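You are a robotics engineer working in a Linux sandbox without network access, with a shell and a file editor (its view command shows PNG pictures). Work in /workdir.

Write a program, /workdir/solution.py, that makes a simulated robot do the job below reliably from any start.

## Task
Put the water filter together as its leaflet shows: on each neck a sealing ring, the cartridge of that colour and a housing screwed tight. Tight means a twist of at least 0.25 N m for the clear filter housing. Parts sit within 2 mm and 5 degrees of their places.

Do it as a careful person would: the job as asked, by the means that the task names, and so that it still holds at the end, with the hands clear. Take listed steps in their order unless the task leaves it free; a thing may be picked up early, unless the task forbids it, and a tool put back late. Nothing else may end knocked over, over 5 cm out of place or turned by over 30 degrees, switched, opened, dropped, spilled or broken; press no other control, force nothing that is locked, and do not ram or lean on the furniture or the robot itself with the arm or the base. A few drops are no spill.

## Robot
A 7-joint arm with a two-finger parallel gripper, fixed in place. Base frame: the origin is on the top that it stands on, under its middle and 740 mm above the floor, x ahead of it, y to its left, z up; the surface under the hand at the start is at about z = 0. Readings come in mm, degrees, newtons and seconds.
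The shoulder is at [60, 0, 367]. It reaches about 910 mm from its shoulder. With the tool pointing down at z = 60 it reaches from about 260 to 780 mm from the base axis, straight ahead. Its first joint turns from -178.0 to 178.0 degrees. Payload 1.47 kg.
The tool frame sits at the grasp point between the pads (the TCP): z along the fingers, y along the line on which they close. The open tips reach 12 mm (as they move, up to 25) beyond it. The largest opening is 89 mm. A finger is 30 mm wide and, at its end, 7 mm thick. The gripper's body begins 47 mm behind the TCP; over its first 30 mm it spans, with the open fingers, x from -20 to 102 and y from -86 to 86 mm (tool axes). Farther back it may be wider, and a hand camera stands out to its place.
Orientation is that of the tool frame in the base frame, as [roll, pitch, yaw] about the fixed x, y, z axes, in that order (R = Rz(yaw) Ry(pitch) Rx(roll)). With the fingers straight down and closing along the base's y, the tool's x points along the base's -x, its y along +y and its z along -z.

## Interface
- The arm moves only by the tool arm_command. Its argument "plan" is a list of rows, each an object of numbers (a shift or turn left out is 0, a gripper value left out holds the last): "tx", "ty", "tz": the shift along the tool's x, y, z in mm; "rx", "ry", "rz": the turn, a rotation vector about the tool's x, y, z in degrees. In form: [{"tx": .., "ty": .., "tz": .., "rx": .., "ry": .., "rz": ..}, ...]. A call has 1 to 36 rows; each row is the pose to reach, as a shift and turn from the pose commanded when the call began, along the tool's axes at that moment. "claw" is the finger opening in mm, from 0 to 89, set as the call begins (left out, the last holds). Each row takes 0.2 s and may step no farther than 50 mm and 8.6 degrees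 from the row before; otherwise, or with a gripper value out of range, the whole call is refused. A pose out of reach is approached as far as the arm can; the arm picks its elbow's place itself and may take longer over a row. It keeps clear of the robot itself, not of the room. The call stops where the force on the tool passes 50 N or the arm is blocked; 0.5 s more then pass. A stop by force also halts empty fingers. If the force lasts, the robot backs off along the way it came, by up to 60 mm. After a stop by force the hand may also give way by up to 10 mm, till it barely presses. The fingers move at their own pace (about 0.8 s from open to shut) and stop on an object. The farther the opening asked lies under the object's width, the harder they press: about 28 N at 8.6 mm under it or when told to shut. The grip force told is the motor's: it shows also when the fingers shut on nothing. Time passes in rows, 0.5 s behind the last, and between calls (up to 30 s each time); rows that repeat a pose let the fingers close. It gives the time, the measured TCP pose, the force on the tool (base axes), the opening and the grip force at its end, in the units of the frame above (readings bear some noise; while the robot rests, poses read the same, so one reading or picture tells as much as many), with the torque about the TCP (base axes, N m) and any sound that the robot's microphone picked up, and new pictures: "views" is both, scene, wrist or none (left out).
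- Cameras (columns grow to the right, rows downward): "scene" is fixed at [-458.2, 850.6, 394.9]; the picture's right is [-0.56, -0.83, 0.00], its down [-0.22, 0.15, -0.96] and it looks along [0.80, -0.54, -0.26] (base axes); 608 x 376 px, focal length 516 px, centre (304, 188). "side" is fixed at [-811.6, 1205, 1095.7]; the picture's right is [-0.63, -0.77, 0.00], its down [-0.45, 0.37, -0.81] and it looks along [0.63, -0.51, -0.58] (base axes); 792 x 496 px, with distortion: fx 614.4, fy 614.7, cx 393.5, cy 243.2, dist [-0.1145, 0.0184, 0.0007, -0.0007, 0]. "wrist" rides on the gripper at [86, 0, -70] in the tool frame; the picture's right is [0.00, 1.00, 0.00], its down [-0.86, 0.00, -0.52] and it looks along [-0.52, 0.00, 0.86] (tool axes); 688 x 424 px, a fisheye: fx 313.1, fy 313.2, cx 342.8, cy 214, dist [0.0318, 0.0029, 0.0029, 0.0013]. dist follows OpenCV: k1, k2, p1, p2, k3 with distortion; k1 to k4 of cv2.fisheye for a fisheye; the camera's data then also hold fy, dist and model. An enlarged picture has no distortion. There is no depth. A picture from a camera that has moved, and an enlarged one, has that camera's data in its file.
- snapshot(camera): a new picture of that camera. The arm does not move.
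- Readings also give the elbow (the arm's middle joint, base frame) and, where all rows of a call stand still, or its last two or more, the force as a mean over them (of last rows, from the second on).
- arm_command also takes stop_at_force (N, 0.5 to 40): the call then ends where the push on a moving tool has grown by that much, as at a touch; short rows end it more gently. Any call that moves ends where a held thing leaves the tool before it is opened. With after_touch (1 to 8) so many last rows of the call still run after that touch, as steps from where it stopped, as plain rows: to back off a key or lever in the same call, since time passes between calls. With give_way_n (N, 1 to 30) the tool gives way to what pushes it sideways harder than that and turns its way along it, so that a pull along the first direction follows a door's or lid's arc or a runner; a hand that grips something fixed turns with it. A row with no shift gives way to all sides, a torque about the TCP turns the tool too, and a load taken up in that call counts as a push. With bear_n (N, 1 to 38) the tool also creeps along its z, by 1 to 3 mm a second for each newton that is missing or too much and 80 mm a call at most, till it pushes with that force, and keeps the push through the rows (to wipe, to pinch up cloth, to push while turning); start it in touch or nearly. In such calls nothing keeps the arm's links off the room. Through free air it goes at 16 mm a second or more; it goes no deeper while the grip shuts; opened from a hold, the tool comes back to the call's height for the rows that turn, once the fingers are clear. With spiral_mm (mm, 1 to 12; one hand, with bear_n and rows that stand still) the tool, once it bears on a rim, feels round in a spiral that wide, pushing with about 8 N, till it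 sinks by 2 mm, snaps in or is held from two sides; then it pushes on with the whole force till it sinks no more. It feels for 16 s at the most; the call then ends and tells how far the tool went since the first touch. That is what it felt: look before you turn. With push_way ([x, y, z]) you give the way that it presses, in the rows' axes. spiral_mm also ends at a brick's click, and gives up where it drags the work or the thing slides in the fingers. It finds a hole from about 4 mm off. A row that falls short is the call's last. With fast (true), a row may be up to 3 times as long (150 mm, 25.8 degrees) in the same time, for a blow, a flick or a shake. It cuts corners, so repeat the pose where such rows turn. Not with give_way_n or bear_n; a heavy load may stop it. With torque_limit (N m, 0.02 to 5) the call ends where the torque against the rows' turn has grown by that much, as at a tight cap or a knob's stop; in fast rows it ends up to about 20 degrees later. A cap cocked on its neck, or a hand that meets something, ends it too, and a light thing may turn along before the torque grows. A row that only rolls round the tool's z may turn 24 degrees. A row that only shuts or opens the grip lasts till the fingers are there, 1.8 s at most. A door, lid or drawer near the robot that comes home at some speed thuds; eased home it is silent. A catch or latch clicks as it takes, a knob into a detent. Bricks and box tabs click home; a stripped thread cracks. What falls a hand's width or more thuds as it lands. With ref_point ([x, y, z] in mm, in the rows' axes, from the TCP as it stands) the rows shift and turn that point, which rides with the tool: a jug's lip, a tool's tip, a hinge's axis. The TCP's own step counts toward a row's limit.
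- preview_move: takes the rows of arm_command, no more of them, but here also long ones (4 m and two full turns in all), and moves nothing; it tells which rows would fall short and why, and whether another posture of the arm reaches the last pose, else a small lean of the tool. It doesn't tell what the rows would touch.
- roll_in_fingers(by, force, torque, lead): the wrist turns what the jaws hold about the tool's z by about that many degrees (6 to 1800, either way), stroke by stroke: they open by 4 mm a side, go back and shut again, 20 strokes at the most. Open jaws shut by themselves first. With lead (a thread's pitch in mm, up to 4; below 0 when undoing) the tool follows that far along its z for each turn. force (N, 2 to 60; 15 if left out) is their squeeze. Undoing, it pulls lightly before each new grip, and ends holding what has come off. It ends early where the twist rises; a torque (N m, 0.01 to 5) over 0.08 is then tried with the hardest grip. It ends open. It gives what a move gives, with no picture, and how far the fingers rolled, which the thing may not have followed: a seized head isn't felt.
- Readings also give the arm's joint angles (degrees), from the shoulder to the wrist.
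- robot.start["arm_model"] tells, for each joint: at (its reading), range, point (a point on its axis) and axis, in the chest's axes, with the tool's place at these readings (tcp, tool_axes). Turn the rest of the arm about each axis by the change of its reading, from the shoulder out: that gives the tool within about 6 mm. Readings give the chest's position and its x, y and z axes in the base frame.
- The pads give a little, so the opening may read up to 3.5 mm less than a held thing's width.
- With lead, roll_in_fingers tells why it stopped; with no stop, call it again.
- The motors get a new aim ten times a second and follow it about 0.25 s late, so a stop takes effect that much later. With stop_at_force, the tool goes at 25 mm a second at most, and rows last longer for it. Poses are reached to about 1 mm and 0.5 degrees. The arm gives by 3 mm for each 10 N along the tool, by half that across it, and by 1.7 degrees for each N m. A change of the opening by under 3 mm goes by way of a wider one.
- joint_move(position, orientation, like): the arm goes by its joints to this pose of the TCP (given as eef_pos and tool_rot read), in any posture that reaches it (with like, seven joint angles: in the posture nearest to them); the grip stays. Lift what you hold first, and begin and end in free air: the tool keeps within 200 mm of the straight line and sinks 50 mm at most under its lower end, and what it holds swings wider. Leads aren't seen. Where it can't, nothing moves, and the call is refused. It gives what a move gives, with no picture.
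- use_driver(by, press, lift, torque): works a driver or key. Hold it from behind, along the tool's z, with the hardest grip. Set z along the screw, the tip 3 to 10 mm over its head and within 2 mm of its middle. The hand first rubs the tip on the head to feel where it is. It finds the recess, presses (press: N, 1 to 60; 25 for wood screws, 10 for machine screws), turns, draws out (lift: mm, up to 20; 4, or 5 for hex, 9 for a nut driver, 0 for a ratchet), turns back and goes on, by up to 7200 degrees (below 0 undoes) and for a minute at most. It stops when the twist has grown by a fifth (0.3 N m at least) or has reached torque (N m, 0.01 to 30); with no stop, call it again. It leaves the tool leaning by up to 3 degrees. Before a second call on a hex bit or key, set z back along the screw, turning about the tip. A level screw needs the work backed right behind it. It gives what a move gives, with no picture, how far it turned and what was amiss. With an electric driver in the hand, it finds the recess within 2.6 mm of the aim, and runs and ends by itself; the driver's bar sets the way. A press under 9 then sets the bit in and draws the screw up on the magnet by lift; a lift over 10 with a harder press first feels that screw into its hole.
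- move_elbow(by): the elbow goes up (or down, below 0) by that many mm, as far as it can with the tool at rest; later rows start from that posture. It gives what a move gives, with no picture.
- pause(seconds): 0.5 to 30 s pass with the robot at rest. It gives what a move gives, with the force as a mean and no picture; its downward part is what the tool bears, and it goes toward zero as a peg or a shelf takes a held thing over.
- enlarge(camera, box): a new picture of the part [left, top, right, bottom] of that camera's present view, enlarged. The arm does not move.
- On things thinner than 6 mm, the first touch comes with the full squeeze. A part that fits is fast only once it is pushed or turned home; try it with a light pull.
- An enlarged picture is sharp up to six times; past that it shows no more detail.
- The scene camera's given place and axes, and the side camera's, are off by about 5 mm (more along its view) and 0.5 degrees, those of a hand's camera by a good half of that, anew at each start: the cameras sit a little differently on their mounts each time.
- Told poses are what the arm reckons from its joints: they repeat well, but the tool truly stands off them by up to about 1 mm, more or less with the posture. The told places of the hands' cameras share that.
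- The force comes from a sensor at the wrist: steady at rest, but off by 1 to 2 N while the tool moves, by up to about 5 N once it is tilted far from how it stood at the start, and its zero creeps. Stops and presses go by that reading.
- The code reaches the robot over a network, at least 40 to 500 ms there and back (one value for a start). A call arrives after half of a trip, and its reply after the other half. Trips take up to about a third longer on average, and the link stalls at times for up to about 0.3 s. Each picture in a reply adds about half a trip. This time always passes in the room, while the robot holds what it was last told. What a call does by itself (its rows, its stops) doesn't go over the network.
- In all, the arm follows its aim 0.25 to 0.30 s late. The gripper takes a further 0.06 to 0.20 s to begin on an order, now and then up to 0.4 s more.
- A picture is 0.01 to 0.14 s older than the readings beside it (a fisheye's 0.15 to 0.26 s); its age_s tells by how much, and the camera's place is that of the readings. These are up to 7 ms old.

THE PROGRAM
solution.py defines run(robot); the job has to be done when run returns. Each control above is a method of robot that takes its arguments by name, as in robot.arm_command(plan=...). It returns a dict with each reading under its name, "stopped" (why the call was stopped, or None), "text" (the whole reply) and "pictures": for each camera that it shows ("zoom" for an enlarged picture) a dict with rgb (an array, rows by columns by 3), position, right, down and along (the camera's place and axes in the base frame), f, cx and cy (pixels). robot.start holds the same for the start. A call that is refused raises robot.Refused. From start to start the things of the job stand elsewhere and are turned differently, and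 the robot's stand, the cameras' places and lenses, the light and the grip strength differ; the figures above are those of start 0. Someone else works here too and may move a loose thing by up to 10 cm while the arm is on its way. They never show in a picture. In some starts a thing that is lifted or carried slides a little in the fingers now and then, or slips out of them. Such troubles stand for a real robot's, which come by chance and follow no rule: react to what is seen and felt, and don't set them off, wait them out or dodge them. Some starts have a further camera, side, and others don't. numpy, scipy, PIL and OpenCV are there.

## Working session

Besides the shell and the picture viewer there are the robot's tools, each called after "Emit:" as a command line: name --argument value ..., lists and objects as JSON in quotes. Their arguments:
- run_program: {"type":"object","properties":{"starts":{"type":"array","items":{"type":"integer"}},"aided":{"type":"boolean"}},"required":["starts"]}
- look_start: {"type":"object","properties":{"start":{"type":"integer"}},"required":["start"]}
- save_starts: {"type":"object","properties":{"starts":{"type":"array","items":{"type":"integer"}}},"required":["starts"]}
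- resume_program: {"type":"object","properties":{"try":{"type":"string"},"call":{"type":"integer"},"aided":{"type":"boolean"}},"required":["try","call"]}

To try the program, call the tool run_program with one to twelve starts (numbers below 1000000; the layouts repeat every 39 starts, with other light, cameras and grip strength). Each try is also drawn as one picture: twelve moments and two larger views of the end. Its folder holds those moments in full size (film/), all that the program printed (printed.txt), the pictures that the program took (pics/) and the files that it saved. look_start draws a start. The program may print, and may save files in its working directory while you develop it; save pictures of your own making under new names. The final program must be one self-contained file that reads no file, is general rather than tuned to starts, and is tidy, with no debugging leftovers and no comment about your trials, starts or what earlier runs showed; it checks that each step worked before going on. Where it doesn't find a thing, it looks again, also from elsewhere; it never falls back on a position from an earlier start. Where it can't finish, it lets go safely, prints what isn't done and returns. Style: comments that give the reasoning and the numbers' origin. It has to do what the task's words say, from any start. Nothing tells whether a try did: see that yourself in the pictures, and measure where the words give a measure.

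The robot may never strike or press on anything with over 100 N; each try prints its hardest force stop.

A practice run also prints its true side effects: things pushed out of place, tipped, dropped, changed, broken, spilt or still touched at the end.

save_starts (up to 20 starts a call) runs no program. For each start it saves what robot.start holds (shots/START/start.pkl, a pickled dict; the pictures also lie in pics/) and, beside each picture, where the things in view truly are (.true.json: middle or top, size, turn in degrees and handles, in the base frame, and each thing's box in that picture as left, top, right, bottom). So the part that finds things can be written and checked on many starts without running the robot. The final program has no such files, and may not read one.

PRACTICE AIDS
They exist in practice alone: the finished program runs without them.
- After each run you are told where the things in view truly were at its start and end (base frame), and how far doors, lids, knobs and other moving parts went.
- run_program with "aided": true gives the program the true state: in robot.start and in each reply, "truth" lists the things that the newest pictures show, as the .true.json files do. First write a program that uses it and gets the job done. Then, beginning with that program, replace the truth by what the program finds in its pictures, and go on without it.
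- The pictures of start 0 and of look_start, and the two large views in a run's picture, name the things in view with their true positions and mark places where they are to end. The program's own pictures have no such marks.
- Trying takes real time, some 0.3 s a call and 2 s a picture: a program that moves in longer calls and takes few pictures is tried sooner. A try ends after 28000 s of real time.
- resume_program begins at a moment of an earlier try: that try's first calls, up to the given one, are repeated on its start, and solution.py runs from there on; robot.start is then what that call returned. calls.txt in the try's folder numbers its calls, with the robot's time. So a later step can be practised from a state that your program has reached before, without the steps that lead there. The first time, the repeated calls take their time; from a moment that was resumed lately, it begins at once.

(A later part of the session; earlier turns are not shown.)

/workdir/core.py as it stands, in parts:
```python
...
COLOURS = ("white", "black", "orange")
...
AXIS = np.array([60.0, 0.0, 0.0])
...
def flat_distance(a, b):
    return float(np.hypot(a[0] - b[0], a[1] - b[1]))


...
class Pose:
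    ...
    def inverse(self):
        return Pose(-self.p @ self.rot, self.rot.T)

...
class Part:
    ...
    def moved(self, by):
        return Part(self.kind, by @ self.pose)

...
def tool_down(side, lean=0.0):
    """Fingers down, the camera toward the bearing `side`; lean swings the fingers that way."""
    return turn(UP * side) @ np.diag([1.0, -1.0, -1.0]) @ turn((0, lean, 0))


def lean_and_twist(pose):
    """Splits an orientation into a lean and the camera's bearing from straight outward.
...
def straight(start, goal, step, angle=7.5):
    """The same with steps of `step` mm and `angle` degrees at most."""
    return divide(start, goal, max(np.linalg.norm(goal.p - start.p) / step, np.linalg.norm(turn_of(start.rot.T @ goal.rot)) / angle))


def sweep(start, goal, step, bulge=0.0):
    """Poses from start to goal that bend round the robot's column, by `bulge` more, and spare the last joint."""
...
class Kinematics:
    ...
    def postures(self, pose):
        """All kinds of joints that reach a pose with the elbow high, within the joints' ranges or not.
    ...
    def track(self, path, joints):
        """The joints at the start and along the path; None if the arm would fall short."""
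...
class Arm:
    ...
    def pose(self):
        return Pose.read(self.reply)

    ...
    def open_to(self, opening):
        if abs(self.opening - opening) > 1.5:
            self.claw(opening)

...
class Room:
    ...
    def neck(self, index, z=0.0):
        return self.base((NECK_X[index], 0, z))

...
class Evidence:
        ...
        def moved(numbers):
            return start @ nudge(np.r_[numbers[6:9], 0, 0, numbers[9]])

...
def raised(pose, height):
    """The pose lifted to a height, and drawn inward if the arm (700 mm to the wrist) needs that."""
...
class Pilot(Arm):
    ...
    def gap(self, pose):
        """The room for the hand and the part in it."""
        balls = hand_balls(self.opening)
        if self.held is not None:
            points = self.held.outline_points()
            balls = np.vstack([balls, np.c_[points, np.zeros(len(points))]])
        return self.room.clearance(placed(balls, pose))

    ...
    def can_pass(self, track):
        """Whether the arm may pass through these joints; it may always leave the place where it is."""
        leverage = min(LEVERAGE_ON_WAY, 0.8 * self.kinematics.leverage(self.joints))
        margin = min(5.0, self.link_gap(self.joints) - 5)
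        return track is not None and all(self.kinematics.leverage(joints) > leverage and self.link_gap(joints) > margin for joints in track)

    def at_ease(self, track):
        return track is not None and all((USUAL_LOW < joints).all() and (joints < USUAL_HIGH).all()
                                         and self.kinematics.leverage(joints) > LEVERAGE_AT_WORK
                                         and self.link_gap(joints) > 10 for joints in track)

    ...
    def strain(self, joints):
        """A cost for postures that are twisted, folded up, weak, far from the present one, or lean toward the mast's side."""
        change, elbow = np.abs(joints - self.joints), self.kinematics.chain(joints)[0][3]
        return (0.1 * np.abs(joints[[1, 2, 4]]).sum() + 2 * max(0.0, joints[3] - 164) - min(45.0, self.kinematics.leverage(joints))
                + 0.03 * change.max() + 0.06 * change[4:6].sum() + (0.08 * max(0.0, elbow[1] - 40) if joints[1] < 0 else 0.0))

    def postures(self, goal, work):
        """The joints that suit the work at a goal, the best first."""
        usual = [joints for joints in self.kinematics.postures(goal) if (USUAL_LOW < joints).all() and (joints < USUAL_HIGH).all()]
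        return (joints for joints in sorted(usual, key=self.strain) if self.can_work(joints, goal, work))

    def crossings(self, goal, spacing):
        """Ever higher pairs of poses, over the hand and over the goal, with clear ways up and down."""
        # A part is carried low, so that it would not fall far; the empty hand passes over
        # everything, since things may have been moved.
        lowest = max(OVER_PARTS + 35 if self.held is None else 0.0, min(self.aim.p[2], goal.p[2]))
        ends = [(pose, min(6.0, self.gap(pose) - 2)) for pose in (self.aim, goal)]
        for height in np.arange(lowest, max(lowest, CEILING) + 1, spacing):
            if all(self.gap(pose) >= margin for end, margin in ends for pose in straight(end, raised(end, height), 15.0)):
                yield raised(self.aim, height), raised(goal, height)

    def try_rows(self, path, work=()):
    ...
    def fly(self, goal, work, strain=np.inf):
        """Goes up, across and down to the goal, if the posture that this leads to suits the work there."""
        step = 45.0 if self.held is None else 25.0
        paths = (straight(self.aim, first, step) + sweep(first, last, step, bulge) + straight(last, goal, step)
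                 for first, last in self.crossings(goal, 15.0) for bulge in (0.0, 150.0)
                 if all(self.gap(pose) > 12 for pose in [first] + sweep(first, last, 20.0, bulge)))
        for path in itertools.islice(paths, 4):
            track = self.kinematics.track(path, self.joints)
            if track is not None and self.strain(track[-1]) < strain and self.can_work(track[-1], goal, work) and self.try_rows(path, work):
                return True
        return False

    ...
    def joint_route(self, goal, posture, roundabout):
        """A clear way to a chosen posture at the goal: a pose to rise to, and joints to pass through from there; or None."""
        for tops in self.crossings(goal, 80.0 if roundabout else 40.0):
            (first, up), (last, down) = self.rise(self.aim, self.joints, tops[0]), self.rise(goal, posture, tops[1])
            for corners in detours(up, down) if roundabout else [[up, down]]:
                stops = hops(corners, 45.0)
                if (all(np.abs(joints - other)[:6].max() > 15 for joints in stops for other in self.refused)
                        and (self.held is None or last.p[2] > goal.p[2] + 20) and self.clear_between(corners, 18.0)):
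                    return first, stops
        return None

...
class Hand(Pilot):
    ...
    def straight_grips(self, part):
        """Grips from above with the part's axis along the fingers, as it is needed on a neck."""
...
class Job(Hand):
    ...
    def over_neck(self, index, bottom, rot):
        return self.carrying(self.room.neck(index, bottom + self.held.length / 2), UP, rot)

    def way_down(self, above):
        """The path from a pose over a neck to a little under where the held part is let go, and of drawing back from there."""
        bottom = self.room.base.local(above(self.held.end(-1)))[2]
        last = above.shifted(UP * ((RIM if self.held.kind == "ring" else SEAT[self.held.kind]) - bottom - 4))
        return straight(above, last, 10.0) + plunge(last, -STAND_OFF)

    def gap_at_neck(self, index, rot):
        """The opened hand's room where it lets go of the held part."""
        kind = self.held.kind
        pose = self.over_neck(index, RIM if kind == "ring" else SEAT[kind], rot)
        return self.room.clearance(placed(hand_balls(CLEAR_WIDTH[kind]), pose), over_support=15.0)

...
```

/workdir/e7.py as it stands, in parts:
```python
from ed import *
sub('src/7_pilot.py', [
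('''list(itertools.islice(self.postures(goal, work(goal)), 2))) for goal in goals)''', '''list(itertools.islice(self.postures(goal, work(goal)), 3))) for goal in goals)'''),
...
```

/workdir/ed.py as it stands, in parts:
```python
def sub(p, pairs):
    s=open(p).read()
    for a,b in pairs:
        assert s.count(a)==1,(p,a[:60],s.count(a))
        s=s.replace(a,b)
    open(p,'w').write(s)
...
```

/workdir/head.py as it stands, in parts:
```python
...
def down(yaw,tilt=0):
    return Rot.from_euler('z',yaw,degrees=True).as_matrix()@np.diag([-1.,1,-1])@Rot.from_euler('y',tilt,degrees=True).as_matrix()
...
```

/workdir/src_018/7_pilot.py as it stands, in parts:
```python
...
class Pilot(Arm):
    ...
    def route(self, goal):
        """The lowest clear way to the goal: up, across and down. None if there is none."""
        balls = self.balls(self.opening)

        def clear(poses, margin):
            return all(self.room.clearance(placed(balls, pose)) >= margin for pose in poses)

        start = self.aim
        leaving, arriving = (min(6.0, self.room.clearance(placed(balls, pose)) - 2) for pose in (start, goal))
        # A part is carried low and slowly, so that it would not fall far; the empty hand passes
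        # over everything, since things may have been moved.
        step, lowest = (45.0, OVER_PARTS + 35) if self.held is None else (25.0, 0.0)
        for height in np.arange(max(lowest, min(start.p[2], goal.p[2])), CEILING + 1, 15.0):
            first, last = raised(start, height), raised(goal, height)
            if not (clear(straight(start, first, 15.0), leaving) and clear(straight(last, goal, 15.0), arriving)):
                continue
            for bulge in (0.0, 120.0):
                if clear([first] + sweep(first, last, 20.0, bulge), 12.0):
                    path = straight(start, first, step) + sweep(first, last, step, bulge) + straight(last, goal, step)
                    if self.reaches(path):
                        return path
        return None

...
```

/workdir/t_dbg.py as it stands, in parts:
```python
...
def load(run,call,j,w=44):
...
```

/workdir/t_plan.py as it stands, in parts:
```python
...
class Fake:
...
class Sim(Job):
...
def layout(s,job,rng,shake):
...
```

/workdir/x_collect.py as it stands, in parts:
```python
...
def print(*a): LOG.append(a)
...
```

```bash
cd /workdir; cat src/1_common.py src/4_sight.py; cat t_nap2.py; for r in runs/049_start2{07,19,31}; do echo $r; cat $r/printed.txt | cut -c1-150; done
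```

```text
"""Puts a three-stage water filter together: rings, then cartridges, then housings.

Lengths are in mm and angles in degrees. The sizes below are those of the kit and of
the robot, measured on close-up pictures and by touch; all places are found by sight.
"""
import itertools
from contextlib import suppress
from functools import cached_property

import cv2
import numpy as np
from scipy.ndimage import map_coordinates
from scipy.optimize import least_squares, minimize
from scipy.spatial.transform import Rotation

UP = np.array([0.0, 0.0, 1.0])

# The green parts board. Its frame has x along it and y away from the robot.
BOARD_HALF = np.array([370.0, 150.0])
BOARD_TOP = 12.0
# Three pairs of rails, which hold the rings off the board: their x, the pairs' spacing, and one rail's box.
RAILS_X, RAILS_APART, RAIL_LOW, RAIL_HIGH = -215.0, 95.0, np.array([-34.0, 7.0, 0.0]), np.array([34.0, 11.0, 20.0])
TABLE_HALF = np.array([620.0, 395.0])

# The filter base. Its frame is under the middle neck, with x toward the tap.
DECK = 40.0
RIM = 56.0
NECK_X = (-85.0, 0.0, 85.0)
NECK_INNER, NECK_OUTER, THREAD_RADIUS = 17.8, 20.0, 20.8
LABEL_Y, LABEL_HALF = -40.0, np.array([20.0, 7.0])
BODY_LOW, BODY_HIGH = np.array([-132.0, -52.0]), np.array([160.0, 40.0])
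TAP = np.array([[148.0, 21, 40], [148, 21, 112], [160, 21, 136], [185, 21, 144], [208, 21, 127]])
PITCH = 2.0

# The parts: outer radius and length. A part's axis points up once it is fitted.
COLOURS = ("white", "black", "orange")
SIZE = {"ring": (27.15, 4.0), "housing": (25.5, 102.0), **{c: (16.0, 80.0) for c in COLOURS}}
# Once fitted, rings and cartridges rest on the deck and housings on their rings.
SEAT = {"ring": DECK, "housing": DECK + 4.0, **{c: DECK for c in COLOURS}}
# The opening that reads in a grip, and the one for coming and going: about 5 mm to spare on each side.
# A ring's curved wall holds the flat pads apart by twice its thickness.
GRIP_WIDTH = {"ring": 11.0, "housing": 48.4, **{c: 31.6 for c in COLOURS}}
CLEAR_WIDTH = {"ring": 24.0, "housing": 62.0, **{c: 44.0 for c in COLOURS}}
# Their outlines in pictures, as radius, low end and high end; rounded edges make them a little short.
RING_EDGE, RING_HOLE = (27.15, -1.45, 1.45), (21.5, -1.45, 1.45)
CARTRIDGE_EDGE = (15.85, -39.4, 39.4)
COLLAR, COLLAR_BORE = (26.9, -50.3, -32.5), (21.5, -50.3, -31.2)
TUBE_WALL, BUTTON = (21.5, -26.0, 37.0), (7.85, 47.75, 50.4)

# The leaflet is an A3 card leaning back on a foot.
LEAFLET_HALF, LEAFLET_RUN, LEAFLET_HEIGHT, LEAFLET_DEPTH = 210.0, 130.0, 265.0, 195.0

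# The robot's first axis, the plate that it stands on, that plate's round foot and the camera mast.
AXIS = np.array([60.0, 0.0, 0.0])
PLATE_LOW, PLATE_HIGH, FOOT_RADIUS = np.array([-139.0, -131.0, 66.0]), np.array([139.0, 210.0, 101.0]), 123.0
MAST = np.array([-96.0, 178.0, 0.0])
# The arm stops itself 68 mm from its first axis; 14 mm more leave room to lean the hand.
COLUMN_RADIUS = 82.0


class Trouble(Exception):
    """A step did not work; the caller looks again and retries."""


def name_of(kind):
    return kind + " cartridge" if kind in COLOURS else kind


def unit(v):
    v = np.asarray(v, float)
    return v / (np.linalg.norm(v, axis=-1, keepdims=True) + 1e-12)


def turn(rotation_vector):
    return cv2.Rodrigues(np.radians(np.asarray(rotation_vector, float)))[0]


def turn_of(matrix):
    return Rotation.from_matrix(matrix).as_rotvec(degrees=True)


def swing(a, b):
    """The smallest rotation that takes the direction a to the direction b."""
    normal = np.cross(a, b)
    return turn(unit(normal) * np.degrees(np.arctan2(np.linalg.norm(normal), a @ b)))


def angle_between(a, b):
    return float(np.degrees(np.arccos(np.clip(unit(a) @ unit(b), -1, 1))))


def wrap(angle):
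    return (angle + 180.0) % 360.0 - 180.0


def heading(angle):
    return np.array([np.cos(np.radians(angle)), np.sin(np.radians(angle)), 0.0])


def bearing(v):
    return float(np.degrees(np.arctan2(v[1], v[0])))


def flat_distance(a, b):
    return float(np.hypot(a[0] - b[0], a[1] - b[1]))


def circle(count):
    angles = np.linspace(0, 2 * np.pi, count, endpoint=False)
    return np.c_[np.cos(angles), np.sin(angles), np.zeros(count)]


def grid(*axes):
    return np.stack(np.meshgrid(*axes, indexing="ij"), -1).reshape(-1, len(axes)).astype(float)


class Pose:
    """A place and an orientation; calling it takes local points to the outer frame."""

    def __init__(self, p=(0, 0, 0), rot=None):
        self.p = np.array(p, float)
        self.rot = np.eye(3) if rot is None else np.array(rot, float)

    @classmethod
    def flat(cls, x, y, yaw):
        return cls((x, y, 0), turn(UP * yaw))

    @classmethod
    def along(cls, p, axis):
        axis = unit(axis)
        return cls(p, swing(UP, axis) if axis[2] > -0.999 else np.diag([1.0, -1.0, -1.0]))

    @classmethod
    def read(cls, reply):
        return cls(reply["eef_pos"], Rotation.from_euler("xyz", reply["tool_rot"], degrees=True).as_matrix())

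    def __call__(self, points):
        return np.asarray(points, float) @ self.rot.T + self.p

    def __matmul__(self, other):
        return Pose(self(other.p), self.rot @ other.rot)

    def local(self, points):
        return (np.asarray(points, float) - self.p) @ self.rot

    def inverse(self):
        return Pose(-self.p @ self.rot, self.rot.T)

    def shifted(self, by):
        return Pose(self.p + by, self.rot)

    @property
    def z(self):
        return self.rot[:, 2]

    @property
    def yaw(self):
        return bearing(self.rot[:, 0])


class Part:
    """A ring, a housing or a cartridge (named by its colour); the pose is at its middle."""

    def __init__(self, kind, pose, size=None):
        self.kind, self.pose = kind, pose
        self.radius, self.length = size or SIZE[kind]

    def moved(self, by):
        return Part(self.kind, by @ self.pose)

    @property
    def tilt(self):
        return angle_between(self.pose.z, UP)

    def end(self, sign):
        return self.pose((0, 0, sign * self.length / 2))

    def outline_points(self):
        rim = circle(16) * self.radius
        return self.pose(np.vstack([rim + UP * z for z in np.linspace(-1, 1, 5) * self.length / 2]))


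# ---------------------------------------------------------------- pictures

class View:
    """One picture with its camera's model; `tool` is the hand's pose for wrist pictures."""

    def __init__(self, picture, tool=None, opening=None):
        self.rgb = picture["rgb"]
        u, _, v = np.linalg.svd(np.array([picture["right"], picture["down"], picture["along"]], float).T)
        self.told = self.pose = Pose(picture["position"], u @ v)
        self.focal = np.array([picture["f"], picture.get("fy", picture["f"])], float)
        self.centre = np.array([picture["cx"], picture["cy"]], float)
        self.model, self.lens = picture.get("model"), picture.get("dist")
        self.tool, self.opening = tool, opening
        self.size = np.array(self.rgb.shape[1::-1])
        self.gain = np.ones(3)

    def correct(self, mount):
        """Applies the error of the camera's mount, a small pose in the tool frame."""
        self.pose = self.tool @ mount @ self.tool.inverse() @ self.told

    def bend(self, square):
        k = self.lens
        if self.model == "fisheye":
            return 1 + square * (k[0] + square * (k[1] + square * (k[2] + square * k[3])))
        return 1 + square * (k[0] + square * k[1]) if self.model else 1.0

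    def pixels(self, points):
        """Where points show; those behind the camera or past the lens's range land far outside."""
        q = self.pose.local(points)
        across = np.hypot(q[..., :1], q[..., 1:2]) + 1e-9
        angle = np.minimum(np.arctan2(across, q[..., 2:]), 1.5)
        radius = angle if self.model == "fisheye" else np.tan(angle)
        return q[..., :2] / across * radius * self.bend(np.minimum(radius, 1.3) ** 2) * self.focal + self.centre

    def rays(self, pixels):
        q = (np.asarray(pixels, float) - self.centre) / self.focal
        bent = np.linalg.norm(q, axis=-1, keepdims=True) + 1e-9
        radius = bent
        for _ in range(6):
            radius = bent / self.bend(radius ** 2)
        angle = radius if self.model == "fisheye" else np.arctan(radius)
        return np.concatenate([q / bent * np.sin(angle), np.cos(angle)], -1) @ self.pose.rot.T

    def on_level(self, pixels, z):
        rays = self.rays(pixels)
        return self.pose.p + rays * (z - self.pose.p[2]) / np.minimum(rays[..., 2:], -0.05)

    def shows(self, pixels, border=0):
        return ((pixels >= border) & (pixels <= self.size - 1 - border)).all(-1)

    def sample(self, image, pixels):
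        """The image's values at the pixels, and 0 outside it."""
        flat = np.asarray(pixels, np.float32).reshape(-1, 2)
        padded = np.zeros((-(-len(flat) // 1024) * 1024, 2), np.float32)
        padded[:len(flat)] = np.clip(flat, -9, 9999)
        values = cv2.remap(image, padded.reshape(-1, 1024, 2), None, cv2.INTER_LINEAR)
        return values.reshape((-1,) + image.shape[2:])[:len(flat)].reshape(pixels.shape[:-1] + image.shape[2:])

    def scale(self, points):
        """Pixels for each mm at the points."""
        return self.focal[0] / np.linalg.norm(points - self.pose.p, axis=-1)

    def paint(self, mask, points):
        """Clears the mask over a convex body, given by points all along its edges."""
        hull = cv2.convexHull(np.clip(self.pixels(points), -3000, 3000).astype(np.int32))
        cv2.fillConvexPoly(mask, hull, 0.0)

    @cached_property
    def free(self):
        """1 where the picture shows the room, 0 on the fingers and outside the fisheye's circle."""
        mask = np.ones(self.rgb.shape[:2], np.float32)
        if self.model == "fisheye":
            mask *= cv2.circle(np.zeros_like(mask), tuple(self.centre.astype(int)), int(self.focal[0] * 1.08), 1.0, -1)
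        if self.tool is not None:
            balls = finger_balls(self.opening)
            for side, radius in itertools.product((-1, 1), set(balls[:, 3])):
                picked = balls[(balls[:, 1] * side > 0) & (balls[:, 3] == radius), :3]
                corners = picked[:, None] + (radius + 0.5) * grid(*[(-1, 1)] * 3)
                self.paint(mask, self.tool(corners.reshape(-1, 3)))
        return mask

    @cached_property
    def tones(self):
        """Redness, blueness and brightness as logarithms; grey things have neither of the first two."""
        blurred = cv2.GaussianBlur(self.rgb.astype(np.float32), (0, 0), 0.7 if self.model else 1.3)
        r, g, b = np.log(np.moveaxis(blurred * self.gain.astype(np.float32), -1, 0) + 4)
        return np.dstack([r - g, b - g, g])

    @cached_property
    def likeness(self):
        """For each kind of thing, how much each pixel has its colour, from 0 to 1.

        The limits lie between the redness and blueness measured on the things: ring 0.7 and
        -0.15, orange 0.5 and -0.9, wood 0.25 and -0.45, board -0.26 and -0.17, deck -0.13
        and 0.07, the housing's blue -0.45 and 0.4.
        """
        red, blue, light = np.moveaxis(self.tones, -1, 0)
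        light = np.exp(light)
        # Grey things take on some of the board's green and the table's brown; dark ones are grainy.
        green, brown, grain = -0.84 * red - 0.54 * blue, 0.54 * red - 0.84 * blue, 2 / light
        grey = ramp(np.abs(green - 0.02) - grain, 0.18, 0.11) * ramp(np.abs(brown - 0.05) - grain, 0.15, 0.1)
        return {"ring": ramp(red, 0.33, 0.48) * ramp(blue, -0.45, -0.3),
                "housing": np.maximum(ramp(blue - red, 0.33, 0.52), 0.35 * ramp(blue, -0.1, -0.02) * ramp(light, 50, 70)),
                "orange": ramp(red, 0.3, 0.4) * ramp(blue, -0.55, -0.68),
                "white": grey * ramp(light, 65, 115),
                "black": grey * ramp(light, 120, 80),
                "deck": ramp(np.hypot(red + 0.13, blue - 0.07), 0.1, 0.06) * ramp(light, 70, 110)}


def ramp(value, zero, one):
    return np.clip((value - zero) / (one - zero), 0, 1)
from t_mount import *
import glob,sys,os
np.set_printoptions(suppress=True,precision=1,linewidth=200)
def ob(o):
    if isinstance(o, tuple) and isinstance(o[0], str) and o[0] in 'PT': return Pose(o[1], o[2]) if o[0] == 'P' else Part(o[1], ob(o[2]))
    if isinstance(o, list): return [ob(x) for x in o]
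    return o
for run in sys.argv[1:]:
    f=sorted(glob.glob(run+'/state_*.pkl'))[0 if '041' not in run else 2]; state,r=pickle.load(open(f,'rb')); room=Room()
    for k,v in r.items(): setattr(room,k,ob(v))
    if room.napkin is None: print(run,'no napkin'); continue
    vs=[]
    for p in sorted(glob.glob(run+'/pics/*_wrist.json'))[1:9] if '041' not in run else sorted(glob.glob(run+'/pics/*_wrist.json'))[16:32]:
        j=json.load(open(p)); j['rgb']=np.array(Image.open(p[:-4]+'png').convert('RGB'))
        v=View(j); v=View(j,v.told@cam.inverse(),88.8); v.correct(ob(state['mount'])); v.gain=state['gain']; vs.append(v)
    out=[]
    for kind in SIZE:
        p,m=search_napkin(vs,room,kind); out.append('%s %.2f(%d)'%(kind,m,flat_distance(p.pose.p,room.napkin[0])))
    print(run[5:],'r%.0f'%room.napkin[1],'nearest part %.0f'%min(flat_distance(p.pose.p,room.napkin[0]) for p in room.loose),*out,flush=True)
runs/049_start207
Looking again, because the ring slipped out of the fingers
Looking again, because the ring is not where it was seen
Looking again, because there is no way to grip the ring
Looking again, because the ring is not where it was seen
Looking again, because the ring is not where it was seen
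Looking again, because the ring is not where it was seen
Looking again, because the ring is not where it was seen
Looking again, because there is no way to grip the ring
Not done: the cartridge of neck 1 from the inlet
Not done: the housing of neck 1 from the inlet
Not done: the cartridge of neck 2 from the inlet
Not done: the housing of neck 2 from the inlet
Not done: the ring of neck 3 from the inlet
Not done: the cartridge of neck 3 from the inlet
Not done: the housing of neck 3 from the inlet
runs/049_start219
Looking again, because the ring slipped out of the fingers
Looking again, because the fingers missed the ring
Looking again, because the ring is not where it was seen
Looking again, because OpenCV(4.12.0) /io/opencv/modules/imgproc/src/imgwarp.cpp:1703: error: (-215:Assertion failed) !_map1.empty() in function 'rema

Looking again, because the fingers met something on the way to the ring
Looking again, because the fingers missed the ring
Looking again, because the ring is not where it was seen
Looking again, because the ring is not where it was seen
Not done: the cartridge of neck 1 from the inlet
Not done: the housing of neck 1 from the inlet
Not done: the ring of neck 2 from the inlet
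Not done: the cartridge of neck 2 from the inlet
Not done: the housing of neck 2 from the inlet
Not done: the ring of neck 3 from the inlet
Not done: the cartridge of neck 3 from the inlet
Not done: the housing of neck 3 from the inlet
runs/049_start231
Looking again, because the ring slipped out of the fingers
Looking again, because the ring has turned in the fingers
Looking again, because the ring is not where it was seen
Looking again, because the ring is not where it was seen
Looking again, because the ring is not where it was seen
Looking again, because the ring is not where it was seen
Looking again, because the ring is not where it was seen
Looking again, because the ring is not where it was seen
Looking again, because the ring is not where it was seen
Not done: the cartridge of neck 1 from the inlet
Not done: the housing of neck 1 from the inlet
Not done: the ring of neck 2 from the inlet
Not done: the cartridge of neck 2 from the inlet
Not done: the housing of neck 2 from the inlet
Not done: the ring of neck 3 from the inlet
Not done: the cartridge of neck 3 from the inlet
Not done: the housing of neck 3 from the inlet
```

```bash
cd /workdir; ls -la p1.txt p2.txt o*.txt; cut -c1-220 p1.txt p2.txt | head -50
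```

```text
-rw-r--r-- 1 agent agent  127 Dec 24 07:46 o1.txt
-rw-r--r-- 1 agent agent 3454 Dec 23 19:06 o13.txt
-rw-r--r-- 1 agent agent 1605 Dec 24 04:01 o2.txt
-rw-r--r-- 1 agent agent 3217 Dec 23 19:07 o5.txt
-rw-r--r-- 1 agent agent 1091 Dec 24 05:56 p1.txt
-rw-r--r-- 1 agent agent 1082 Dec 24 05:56 p2.txt
36 2 r165 low-vs-out -16 lean 25 grip from high 0 gap 1.7 sets 0 0s
36 2 r165 low-vs-out 74 lean 25 grip from high -16 gap 0.4 sets 0 2s
36 2 r165 low-vs-out 164 lean 0 grip from high 46 gap 5.9 sets 1 7s
36 2 r165 low-vs-out -106 lean 0 grip from high -16 gap 8.2 sets 1 7s
36 1 r205 low-vs-out -39 lean 25 grip from high 0 gap 1.7 sets 0 0s
36 1 r205 low-vs-out 51 lean 25 grip from high 0 gap 1.7 sets 0 0s
36 1 r205 low-vs-out 141 lean 0 grip from high -46 gap 5.9 sets 1 7s
36 1 r205 low-vs-out -129 lean 25 grip from high -16 gap 0.4 sets 0 3s
18 1 r230 low-vs-out 72 lean 25 grip from high 0 gap 1.7 sets 0 0s
18 1 r230 low-vs-out 162 lean 0 grip from high 46 gap 5.9 sets 1 4s
18 1 r230 low-vs-out -108 lean 25 grip from high -16 gap 0.4 sets 0 1s
18 1 r230 low-vs-out -18 lean 25 grip from high 0 gap 1.7 sets 0 0s
3 2 r287 low-vs-out 50 lean 25 grip from high 0 gap 1.7 sets 0 0s
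3 2 r287 low-vs-out 140 lean 25 grip from high 0 gap 1.7 sets 0 1s
3 2 r287 low-vs-out -130 lean 0 grip from high 0 gap 8.5 sets 1 2s
3 2 r287 low-vs-out -40 lean 25 grip from high 0 gap 1.7 sets 0 0s
12 1 r177 low-vs-out 49 lean 25 grip from high 0 gap 1.6 sets 0 0s
12 1 r177 low-vs-out 139 lean 0 grip from high -16 gap 8.2 sets 1 5s
12 1 r177 low-vs-out -131 lean 0 grip from high 0 gap 8.5 sets 1 5s
12 1 r177 low-vs-out -41 lean 25 grip from high 0 gap 1.7 sets 0 1s
1 2 r184 low-vs-out 28 lean 25 grip from high 0 gap 1.7 sets 0 0s
1 2 r184 low-vs-out 118 lean 25 grip from high 16 gap 0.4 sets 0 1s
1 2 r184 low-vs-out -152 lean 0 grip from high 46 gap 5.9 sets 1 11s
1 2 r184 low-vs-out -62 lean 25 grip from high -16 gap 0.4 sets 0 0s
0 0 r444 low-vs-out -69 lean 25 grip from high 0 gap 1.7 sets 0 0s
0 0 r444 low-vs-out 21 lean 25 grip from high 0 gap 1.7 sets 0 0s
0 0 r444 low-vs-out 111 lean 25 grip from high 0 gap 1.7 sets 0 0s
0 0 r444 low-vs-out -159 lean 25 grip from high -16 gap 0.4 sets 0 2s
3 1 r348 low-vs-out 39 lean 25 grip from high 0 gap 1.7 sets 0 0s
3 1 r348 low-vs-out 129 lean 25 grip from high 0 gap 1.7 sets 0 0s
3 1 r348 low-vs-out -141 lean 25 grip from high 0 gap 1.7 sets 0 0s
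3 1 r348 low-vs-out -51 lean 25 grip from high 0 gap 1.7 sets 0 0s
```

```bash
cd /workdir; export OMP_NUM_THREADS=1 OPENBLAS_NUM_THREADS=1; mkdir -p base48; cp core.py t_plan.py base48/; ln -sfn ../shots base48/shots
(cd base48; nohup python3 t_plan.py 24 36 1 7 18 21 0 3 > out.txt 2>&1 &) 
cat > e16.py <<'EOF'
from ed import *
sub('src/7_pilot.py',[
('''    def crossings(self, goal, spacing):
        """Ever higher pairs of poses, over the hand and over the goal, with clear ways up and down."""''',
'''    def crossings(self, start, goal, spacing):
        """Ever higher pairs of poses, over the start and over the goal, with clear ways up and down."""'''),
('min(self.aim.p[2], goal.p[2]))\n        ends = [(pose, min(6.0, self.gap(pose) - 2)) for pose in (self.aim, goal)]',
 'min(start.p[2], goal.p[2]))\n        ends = [(pose, min(6.0, self.gap(pose) - 2)) for pose in (start, goal)]'),
('yield raised(self.aim, height), raised(goal, height)\n',
'''yield raised(start, height), raised(goal, height)

    def flights(self, start, goal):
        """The four lowest paths up, across and down that have room for the hand."""
        step = 45.0 if self.held is None else 25.0
        return itertools.islice((straight(start, first, step) + sweep(first, last, step, bulge) + straight(last, goal, step)
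                                 for first, last in self.crossings(start, goal, 15.0) for bulge in (0.0, 150.0)
                                 if all(self.gap(pose) > 12 for pose in [first] + sweep(first, last, 20.0, bulge))), 4)
'''),
('''        step = 45.0 if self.held is None else 25.0
        paths = (straight(self.aim, first, step) + sweep(first, last, step, bulge) + straight(last, goal, step)
                 for first, last in self.crossings(goal, 15.0) for bulge in (0.0, 150.0)
                 if all(self.gap(pose) > 12 for pose in [first] + sweep(first, last, 20.0, bulge)))
        for path in itertools.islice(paths, 4):
''','''        for path in self.flights(self.aim, goal):
'''),
('for tops in self.crossings(goal, 80.0','for tops in self.crossings(self.aim, goal, 80.0'),
])
EOF
python3 e16.py; ./build.sh
cat > t_rev.py <<'EOF'
import sys
from t_plan import *
def go(s):
    st=pickle.load(open(f'shots/{s}/start.pkl','rb')); R=Fake(st); job=Sim(R); R.job=job; job.pics=job.sets=job.blind=job.detours=0
    base,leaf,nap,parts=layout(s,job,None,0); room=job.room
    room.base,room.leaflet,room.napkin=base,leaf,nap; job.labels=COLOURS; room.unknown_height=-np.inf; room.loose=parts
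    job.go(raised(job.aim,320)); job.open_to(24.)
    for index in range(3):
        part=min((p for p in room.loose if p.kind=='ring'),key=lambda p:flat_distance(p.pose.p,room.neck(index)))
        print('neck',index,room.neck(index),'r %.0f'%flat_distance(room.neck(index),AXIS),'ring',part.pose.p)
        grips=job.straight_grips(part); room.loose.remove(part)
        for grip in grips[:6]:
            t=time.time(); job.held=part.moved(grip.inverse())
            sides = room.base.yaw - 90 + np.array(sorted(range(-165, 181, 15), key=abs))
            goals=(job.over_neck(index,76,tool_down(sd)) for sd in sides if job.gap_at_neck(index,tool_down(sd))>8)
            opts=((g,list(itertools.islice(job.postures(g,job.way_down(g)),2))) for g in goals)
            print('  grip twist %.0f'%lean_and_twist(grip)[1],'hand',job.held.pose.p[1].round(), next(job.postures(grip,[]),None))
            for g,ps in itertools.islice((o for o in opts if o[1]),3):
                for p in ps:
                    out=[]
                    for path in job.flights(grip,g):
                        tr=job.kinematics.track(path[-2::-1]+[grip],p)
                        out.append('none' if tr is None else '%d%d top%.0f'%(job.can_pass(tr),job.at_ease(tr[-1:]),max(q.p[2] for q in path))+(' %s s%.0f'%(tr[-1],job.strain(tr[-1])) if len(out)==0 else ''))
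                    print('     tw %.0f'%lean_and_twist(g)[1],p,'s%.0f'%job.strain(p),out)
            print('   %.1fs'%(time.time()-t)); job.held=None
        room.stacks[index].append('ring')
for s in sys.argv[1:]: go(int(s))
EOF
python3 t_rev.py 12 | cut -c1-170 | awk '/^neck/{n=0} /grip twist/{n++} n<=2' | head -70
```

```text
neck 0 [236. -74.   0.] r 191 ring [293.  32.  22.]
  grip twist -56 hand 21.0 [-81.  49.  67. 161. -96.  44. 118.]
     tw 148 [ 78. -46. -89. 170. 101. -47. 124.] s6 ['none', 'none', 'none', 'none']
     tw 148 [-135.  -46.   89.  170. -101.  -47.  -60.] s15 ['none', 'none', 'none', 'none']
     tw 132 [ 79. -51. -89. 171.  98. -51. 142.] s9 ['none', 'none', 'none', 'none']
     tw 132 [-133.  -43.   88.  170. -102.  -45.  -44.] s15 ['11 top101 [-109.  -62.  110.  154.  -85.  -57.  145.] s12', '11 top105', '11 top120', '11 top135']
     tw -152 [-98.  37.  87. 164. 108. -39.  56.] s-6 ['11 top101 [-47.  58.  68. 154.  86. -52. -33.] s-6', '11 top105', '11 top120', '11 top135']
     tw -152 [-94.  24.  82. 161. 121. -28.  44.] s-6 ['11 top101 [-45.  53.  67. 154.  88. -47. -32.] s-7', '11 top105', '11 top120', '11 top135']
   5.0s
  grip twist -42 hand 21.0 [-82.  50.  67. 161. -96.  45. 104.]
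     tw 148 [ 78. -46. -89. 170. 101. -47. 124.] s6 ['none', 'none', 'none', 'none']
     tw 148 [-135.  -46.   89.  170. -101.  -47.  -60.] s15 ['none', 'none', 'none', 'none']
     tw 132 [ 79. -51. -89. 171.  98. -51. 142.] s9 ['none', 'none', 'none', 'none']
     tw 132 [-133.  -43.   88.  170. -102.  -45.  -44.] s15 ['11 top101 [-109.  -61.  111.  155.  -85.  -56.  130.] s12', '11 top105', '11 top120', '11 top135']
     tw -152 [-98.  37.  87. 164. 108. -39.  56.] s-6 ['11 top101 [-47.  59.  69. 155.  86. -53. -46.] s-6', '11 top105', '11 top120', '11 top135']
     tw -152 [-94.  24.  82. 161. 121. -28.  44.] s-6 ['11 top101 [-44.  54.  67. 155.  87. -48. -46.] s-7', '11 top105', '11 top120', '11 top135']
   4.4s
neck 1 [ 176. -134.    0.] r 177 ring [360. -35.  22.]
  grip twist -41 hand 21.0 [ -4.  18.   0. 158.   0.   4.  41.]
     tw -141 [-126.   37.   89.  166.  107.  -39.   47.] s-2 ['11 top135 [-60.  69.  70. 139.  90. -61. -60.] s-3', '11 top135', '11 top150', '11 top150']
     tw -141 [-127.   54.   88.  168.   97.  -55.   53.] s2 ['11 top135 [-62.  75.  73. 139.  87. -68. -60.] s-2', '11 top135', '11 top150', '11 top150']
     tw -127 [-124.   38.   88.  166.  106.  -40.   33.] s-3 ['11 top135 [-59.  67.  70. 139.  91. -60. -60.] s-3', '11 top135', '11 top150', '11 top150']
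     tw -127 [-126.   58.   88.  167.   96.  -59.   39.] s1 ['11 top135 [-62.  76.  73. 139.  86. -68. -60.] s-2', '11 top135', '11 top150', '11 top150']
     tw -113 [-122.   36.   88.  165.  108.  -38.   17.] s-4 ['11 top135 [-58.  65.  68. 139.  92. -57. -60.] s-4', '11 top135', '11 top150', '11 top150']
     tw -113 [-124.   50.   88.  166.  100.  -51.   23.] s-1 ['11 top135 [-61.  71.  71. 139.  89. -63. -60.] s-3', '11 top135', '11 top150', '11 top150']
   2.8s
  grip twist -35 hand -21.0 [-10.  16.   0. 163.   0.   1.  35.]
     tw 148 [-115.   36.   90.  167.  107.  -38.  118.] s-1 ['none', 'none', 'none', 'none']
     tw 148 [  28.   33.  -89.  166. -110.  -35.  -52.] s1 ['11 top135 [ 51.  76. -73. 145. -84. -69. 132.] s-5', '11 top135', '11 top150', '11 top150']
     tw 134 [-116.   37.   89.  166.  107.  -39.  132.] s-3 ['none', 'none', 'none', 'none']
     tw 134 [  27.   34.  -88.  165. -109.  -36.  -38.] s-1 ['11 top135 [ 51.  75. -73. 145. -85. -68. 132.] s-5', '11 top135', '11 top150', '11 top150']
     tw 121 [-116.   39.   88.  165.  106.  -40.  145.] s-4 ['none', 'none', 'none', 'none']
     tw 121 [  25.   35.  -88.  165. -109.  -37.  -25.] s-2 ['11 top135 [ 51.  74. -72. 145. -85. -67. 132.] s-5', '11 top135', '11 top150', '11 top150']
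   2.7s
neck 2 [ 116. -194.    0.] r 202 ring [ 427. -102.   22.]
  grip twist -27 hand -21.0 [-18.  23.   0. 148.   0.  10.  27.]
     tw -157 [-140.   38.   89.  166.  107.  -39.   63.] s-3 ['none', 'none', 'none', 'none']
     tw -157 [   2.   34.  -88.  165. -109.  -37. -107.] s1 ['none', 'none', 'none', 'none']
     tw 173 [-137.   38.   86.  163.  107.  -40.   91.] s-6 ['none', 'none', 'none', 'none']
     tw 173 [-133.   25.   82.  161.  120.  -29.   79.] s-6 ['none', 'none', 'none', 'none']
     tw 158 [-132.   26.   80.  160.  120.  -30.   94.] s-6 ['none', 'none', 'none', 'none']
     tw 158 [-137.   40.   86.  162.  106.  -42.  106.] s-6 ['none', 'none', 'none', 'none']
   6.4s
  grip twist -42 hand -21.0 [-18.  22.   0. 149.   0.   9.  42.]
     tw -157 [-140.   38.   89.  166.  107.  -39.   63.] s-3 ['11 top330 [-71.  74.  71. 126.  92. -66. -67.] s-2', '11 top330', 'none', 'none']
     tw -157 [   2.   34.  -88.  165. -109.  -37. -107.] s1 ['none', 'none', 'none', 'none']
     tw 173 [-137.   38.   86.  163.  107.  -40.   91.] s-6 ['none', 'none', 'none', 'none']
     tw 173 [-133.   25.   82.  161.  120.  -29.   79.] s-6 ['none', 'none', 'none', 'none']
     tw 158 [-132.   26.   80.  160.  120.  -30.   94.] s-6 ['none', 'none', 'none', 'none']
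     tw 158 [-137.   40.   86.  162.  106.  -42.  106.] s-6 ['none', 'none', 'none', 'none']
   6.5s
```

```bash
cd /workdir; cut -c1-260 base48/out.txt; cat ed.py; cat dev_log.py | head -60
```

```text
24 0 t953 calls 287 pics 51 sets 1 blind 0 detours 13 hops 47/23 ref 1/0 lev 23 jump 11 short 0 cpu 52  jmax164 tops 244/30 244/33 379/56 335/51 451/62 519/67
def sub(p, pairs):
    s=open(p).read()
    for a,b in pairs:
        assert s.count(a)==1,(p,a[:60],s.count(a))
        s=s.replace(a,b)
    open(p,'w').write(s)
def between(p,a,b,new):
    s=open(p).read(); i=s.index(a); j=s.index(b,i) if b else len(s); open(p,'w').write(s[:i]+new+s[j:])


# ---- development tracing (not part of the final program)
import time as _time, pickle as _pickle, traceback as _tb
np.set_printoptions(suppress=True, precision=1, linewidth=200)
_J = []; _V = [0]; _T0 = _time.time(); _DEPTH = [0]; _N = [0]
def _fmt(o):
    if isinstance(o, Part): return '%s@%s/%s' % (o.kind, o.pose.p, np.round(o.pose.z * 57.3, 0))
    if isinstance(o, Pose): return 'P%s/y%.1f/l%.0f' % (o.p, o.yaw, min(angle_between(o.z, -UP), angle_between(o.z, UP)))
    if isinstance(o, (float, np.floating)): return '%.2f' % o
    if isinstance(o, (tuple, list)): return '(' + ', '.join(map(_fmt, o[:6])) + ')'
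    if isinstance(o, View): return 'V'
    if isinstance(o, (int, str, bool, type(None), np.ndarray, np.bool_)): return str(o)
    return '.'
def _log(*a):
    t = _J[0].reply['time'] if _J else 0
    with open('log.txt', 'a') as f: f.write('%4d %5.0f %4.0f ' % (_N[0], t, _time.time() - _T0) + ' ' * _DEPTH[0] + ' '.join(x if isinstance(x, str) else _fmt(x) for x in a) + '\n')
def _wrap(owner, name, args=0, enter=False, state=False):
    fn = globals()[name] if owner is None else getattr(owner, name)
    def w(*a, **k):
        shown = _fmt(list(a[1:1 + args])) if args else ''
        if enter: _log('>' + name, shown); _DEPTH[0] += 1
        try: r = fn(*a, **k)
        except Exception as e:
            if enter: _DEPTH[0] -= 1
            _log('!' + name, repr(e)[:200]); raise
        if enter: _DEPTH[0] -= 1
        if not enter or r is not None or state:
            j = _J[0] if _J else None
            _log(name, '' if enter else shown, '->', r, *(('|', j.pose, 'w%.1f' % j.opening, 'F', np.array(j.reply['force']), 'J', j.joints.round(), j.reply.get('stopped')) if state else ()))
        return r
    if owner is None: globals()[name] = w
    else: setattr(owner, name, w)
for _n in ('find_base', 'find_leaflet', 'find_napkin', 'find_parts', 'fit_base', 'fit_mount', 'fit_part', 'bore_shade', 'read_labels'): _wrap(None, _n)
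_mp = measure_part
def measure_part(*a):
    g = globals(); keep = g['fit_part']; g['fit_part'] = _FP
    try: r = _mp(*a)
    finally: g['fit_part'] = keep
    _log('measure_part', r); return r
_FP = fit_part.__closure__[[c.cell_contents.__class__.__name__ for c in fit_part.__closure__].index('function')].cell_contents
for _n in ('feel', 'push_down', 'claw'): _wrap(Arm, _n, 1, state=True)
_wrap(Pilot, 'travel', state=True); pass
for _n in ('examine', 'take', 'set_down', 'let_go', 'release'): _wrap(Hand, _n, 1, True)
for _n in ('survey', 'fit', 'place', 'align', 'screw_tight', 'press_ring', 'press_cartridge', 'sits_home'): _wrap(Job, _n, 2, True)
_mh = Hand.measure_held
def _measure_held(self, view):
    before = self.held; _mh(self, view); _log('held', before, '=>', self.held)
Hand.measure_held = _measure_held
def _plain(o):
    if isinstance(o, Pose): return ('P', o.p, o.rot)
    if isinstance(o, Part): return ('T', o.kind, _plain(o.pose))
    if isinstance(o, list): return [_plain(x) for x in o]
    return o
def _object(o):
    if isinstance(o, tuple) and isinstance(o[0], str) and o[0] in 'PT': return Pose(o[1], o[2]) if o[0] == 'P' else Part(o[1], _object(o[2]))
    if isinstance(o, list): return [_object(x) for x in o]
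    return o
_ns = Job.next_step
def _next_step(self):
```

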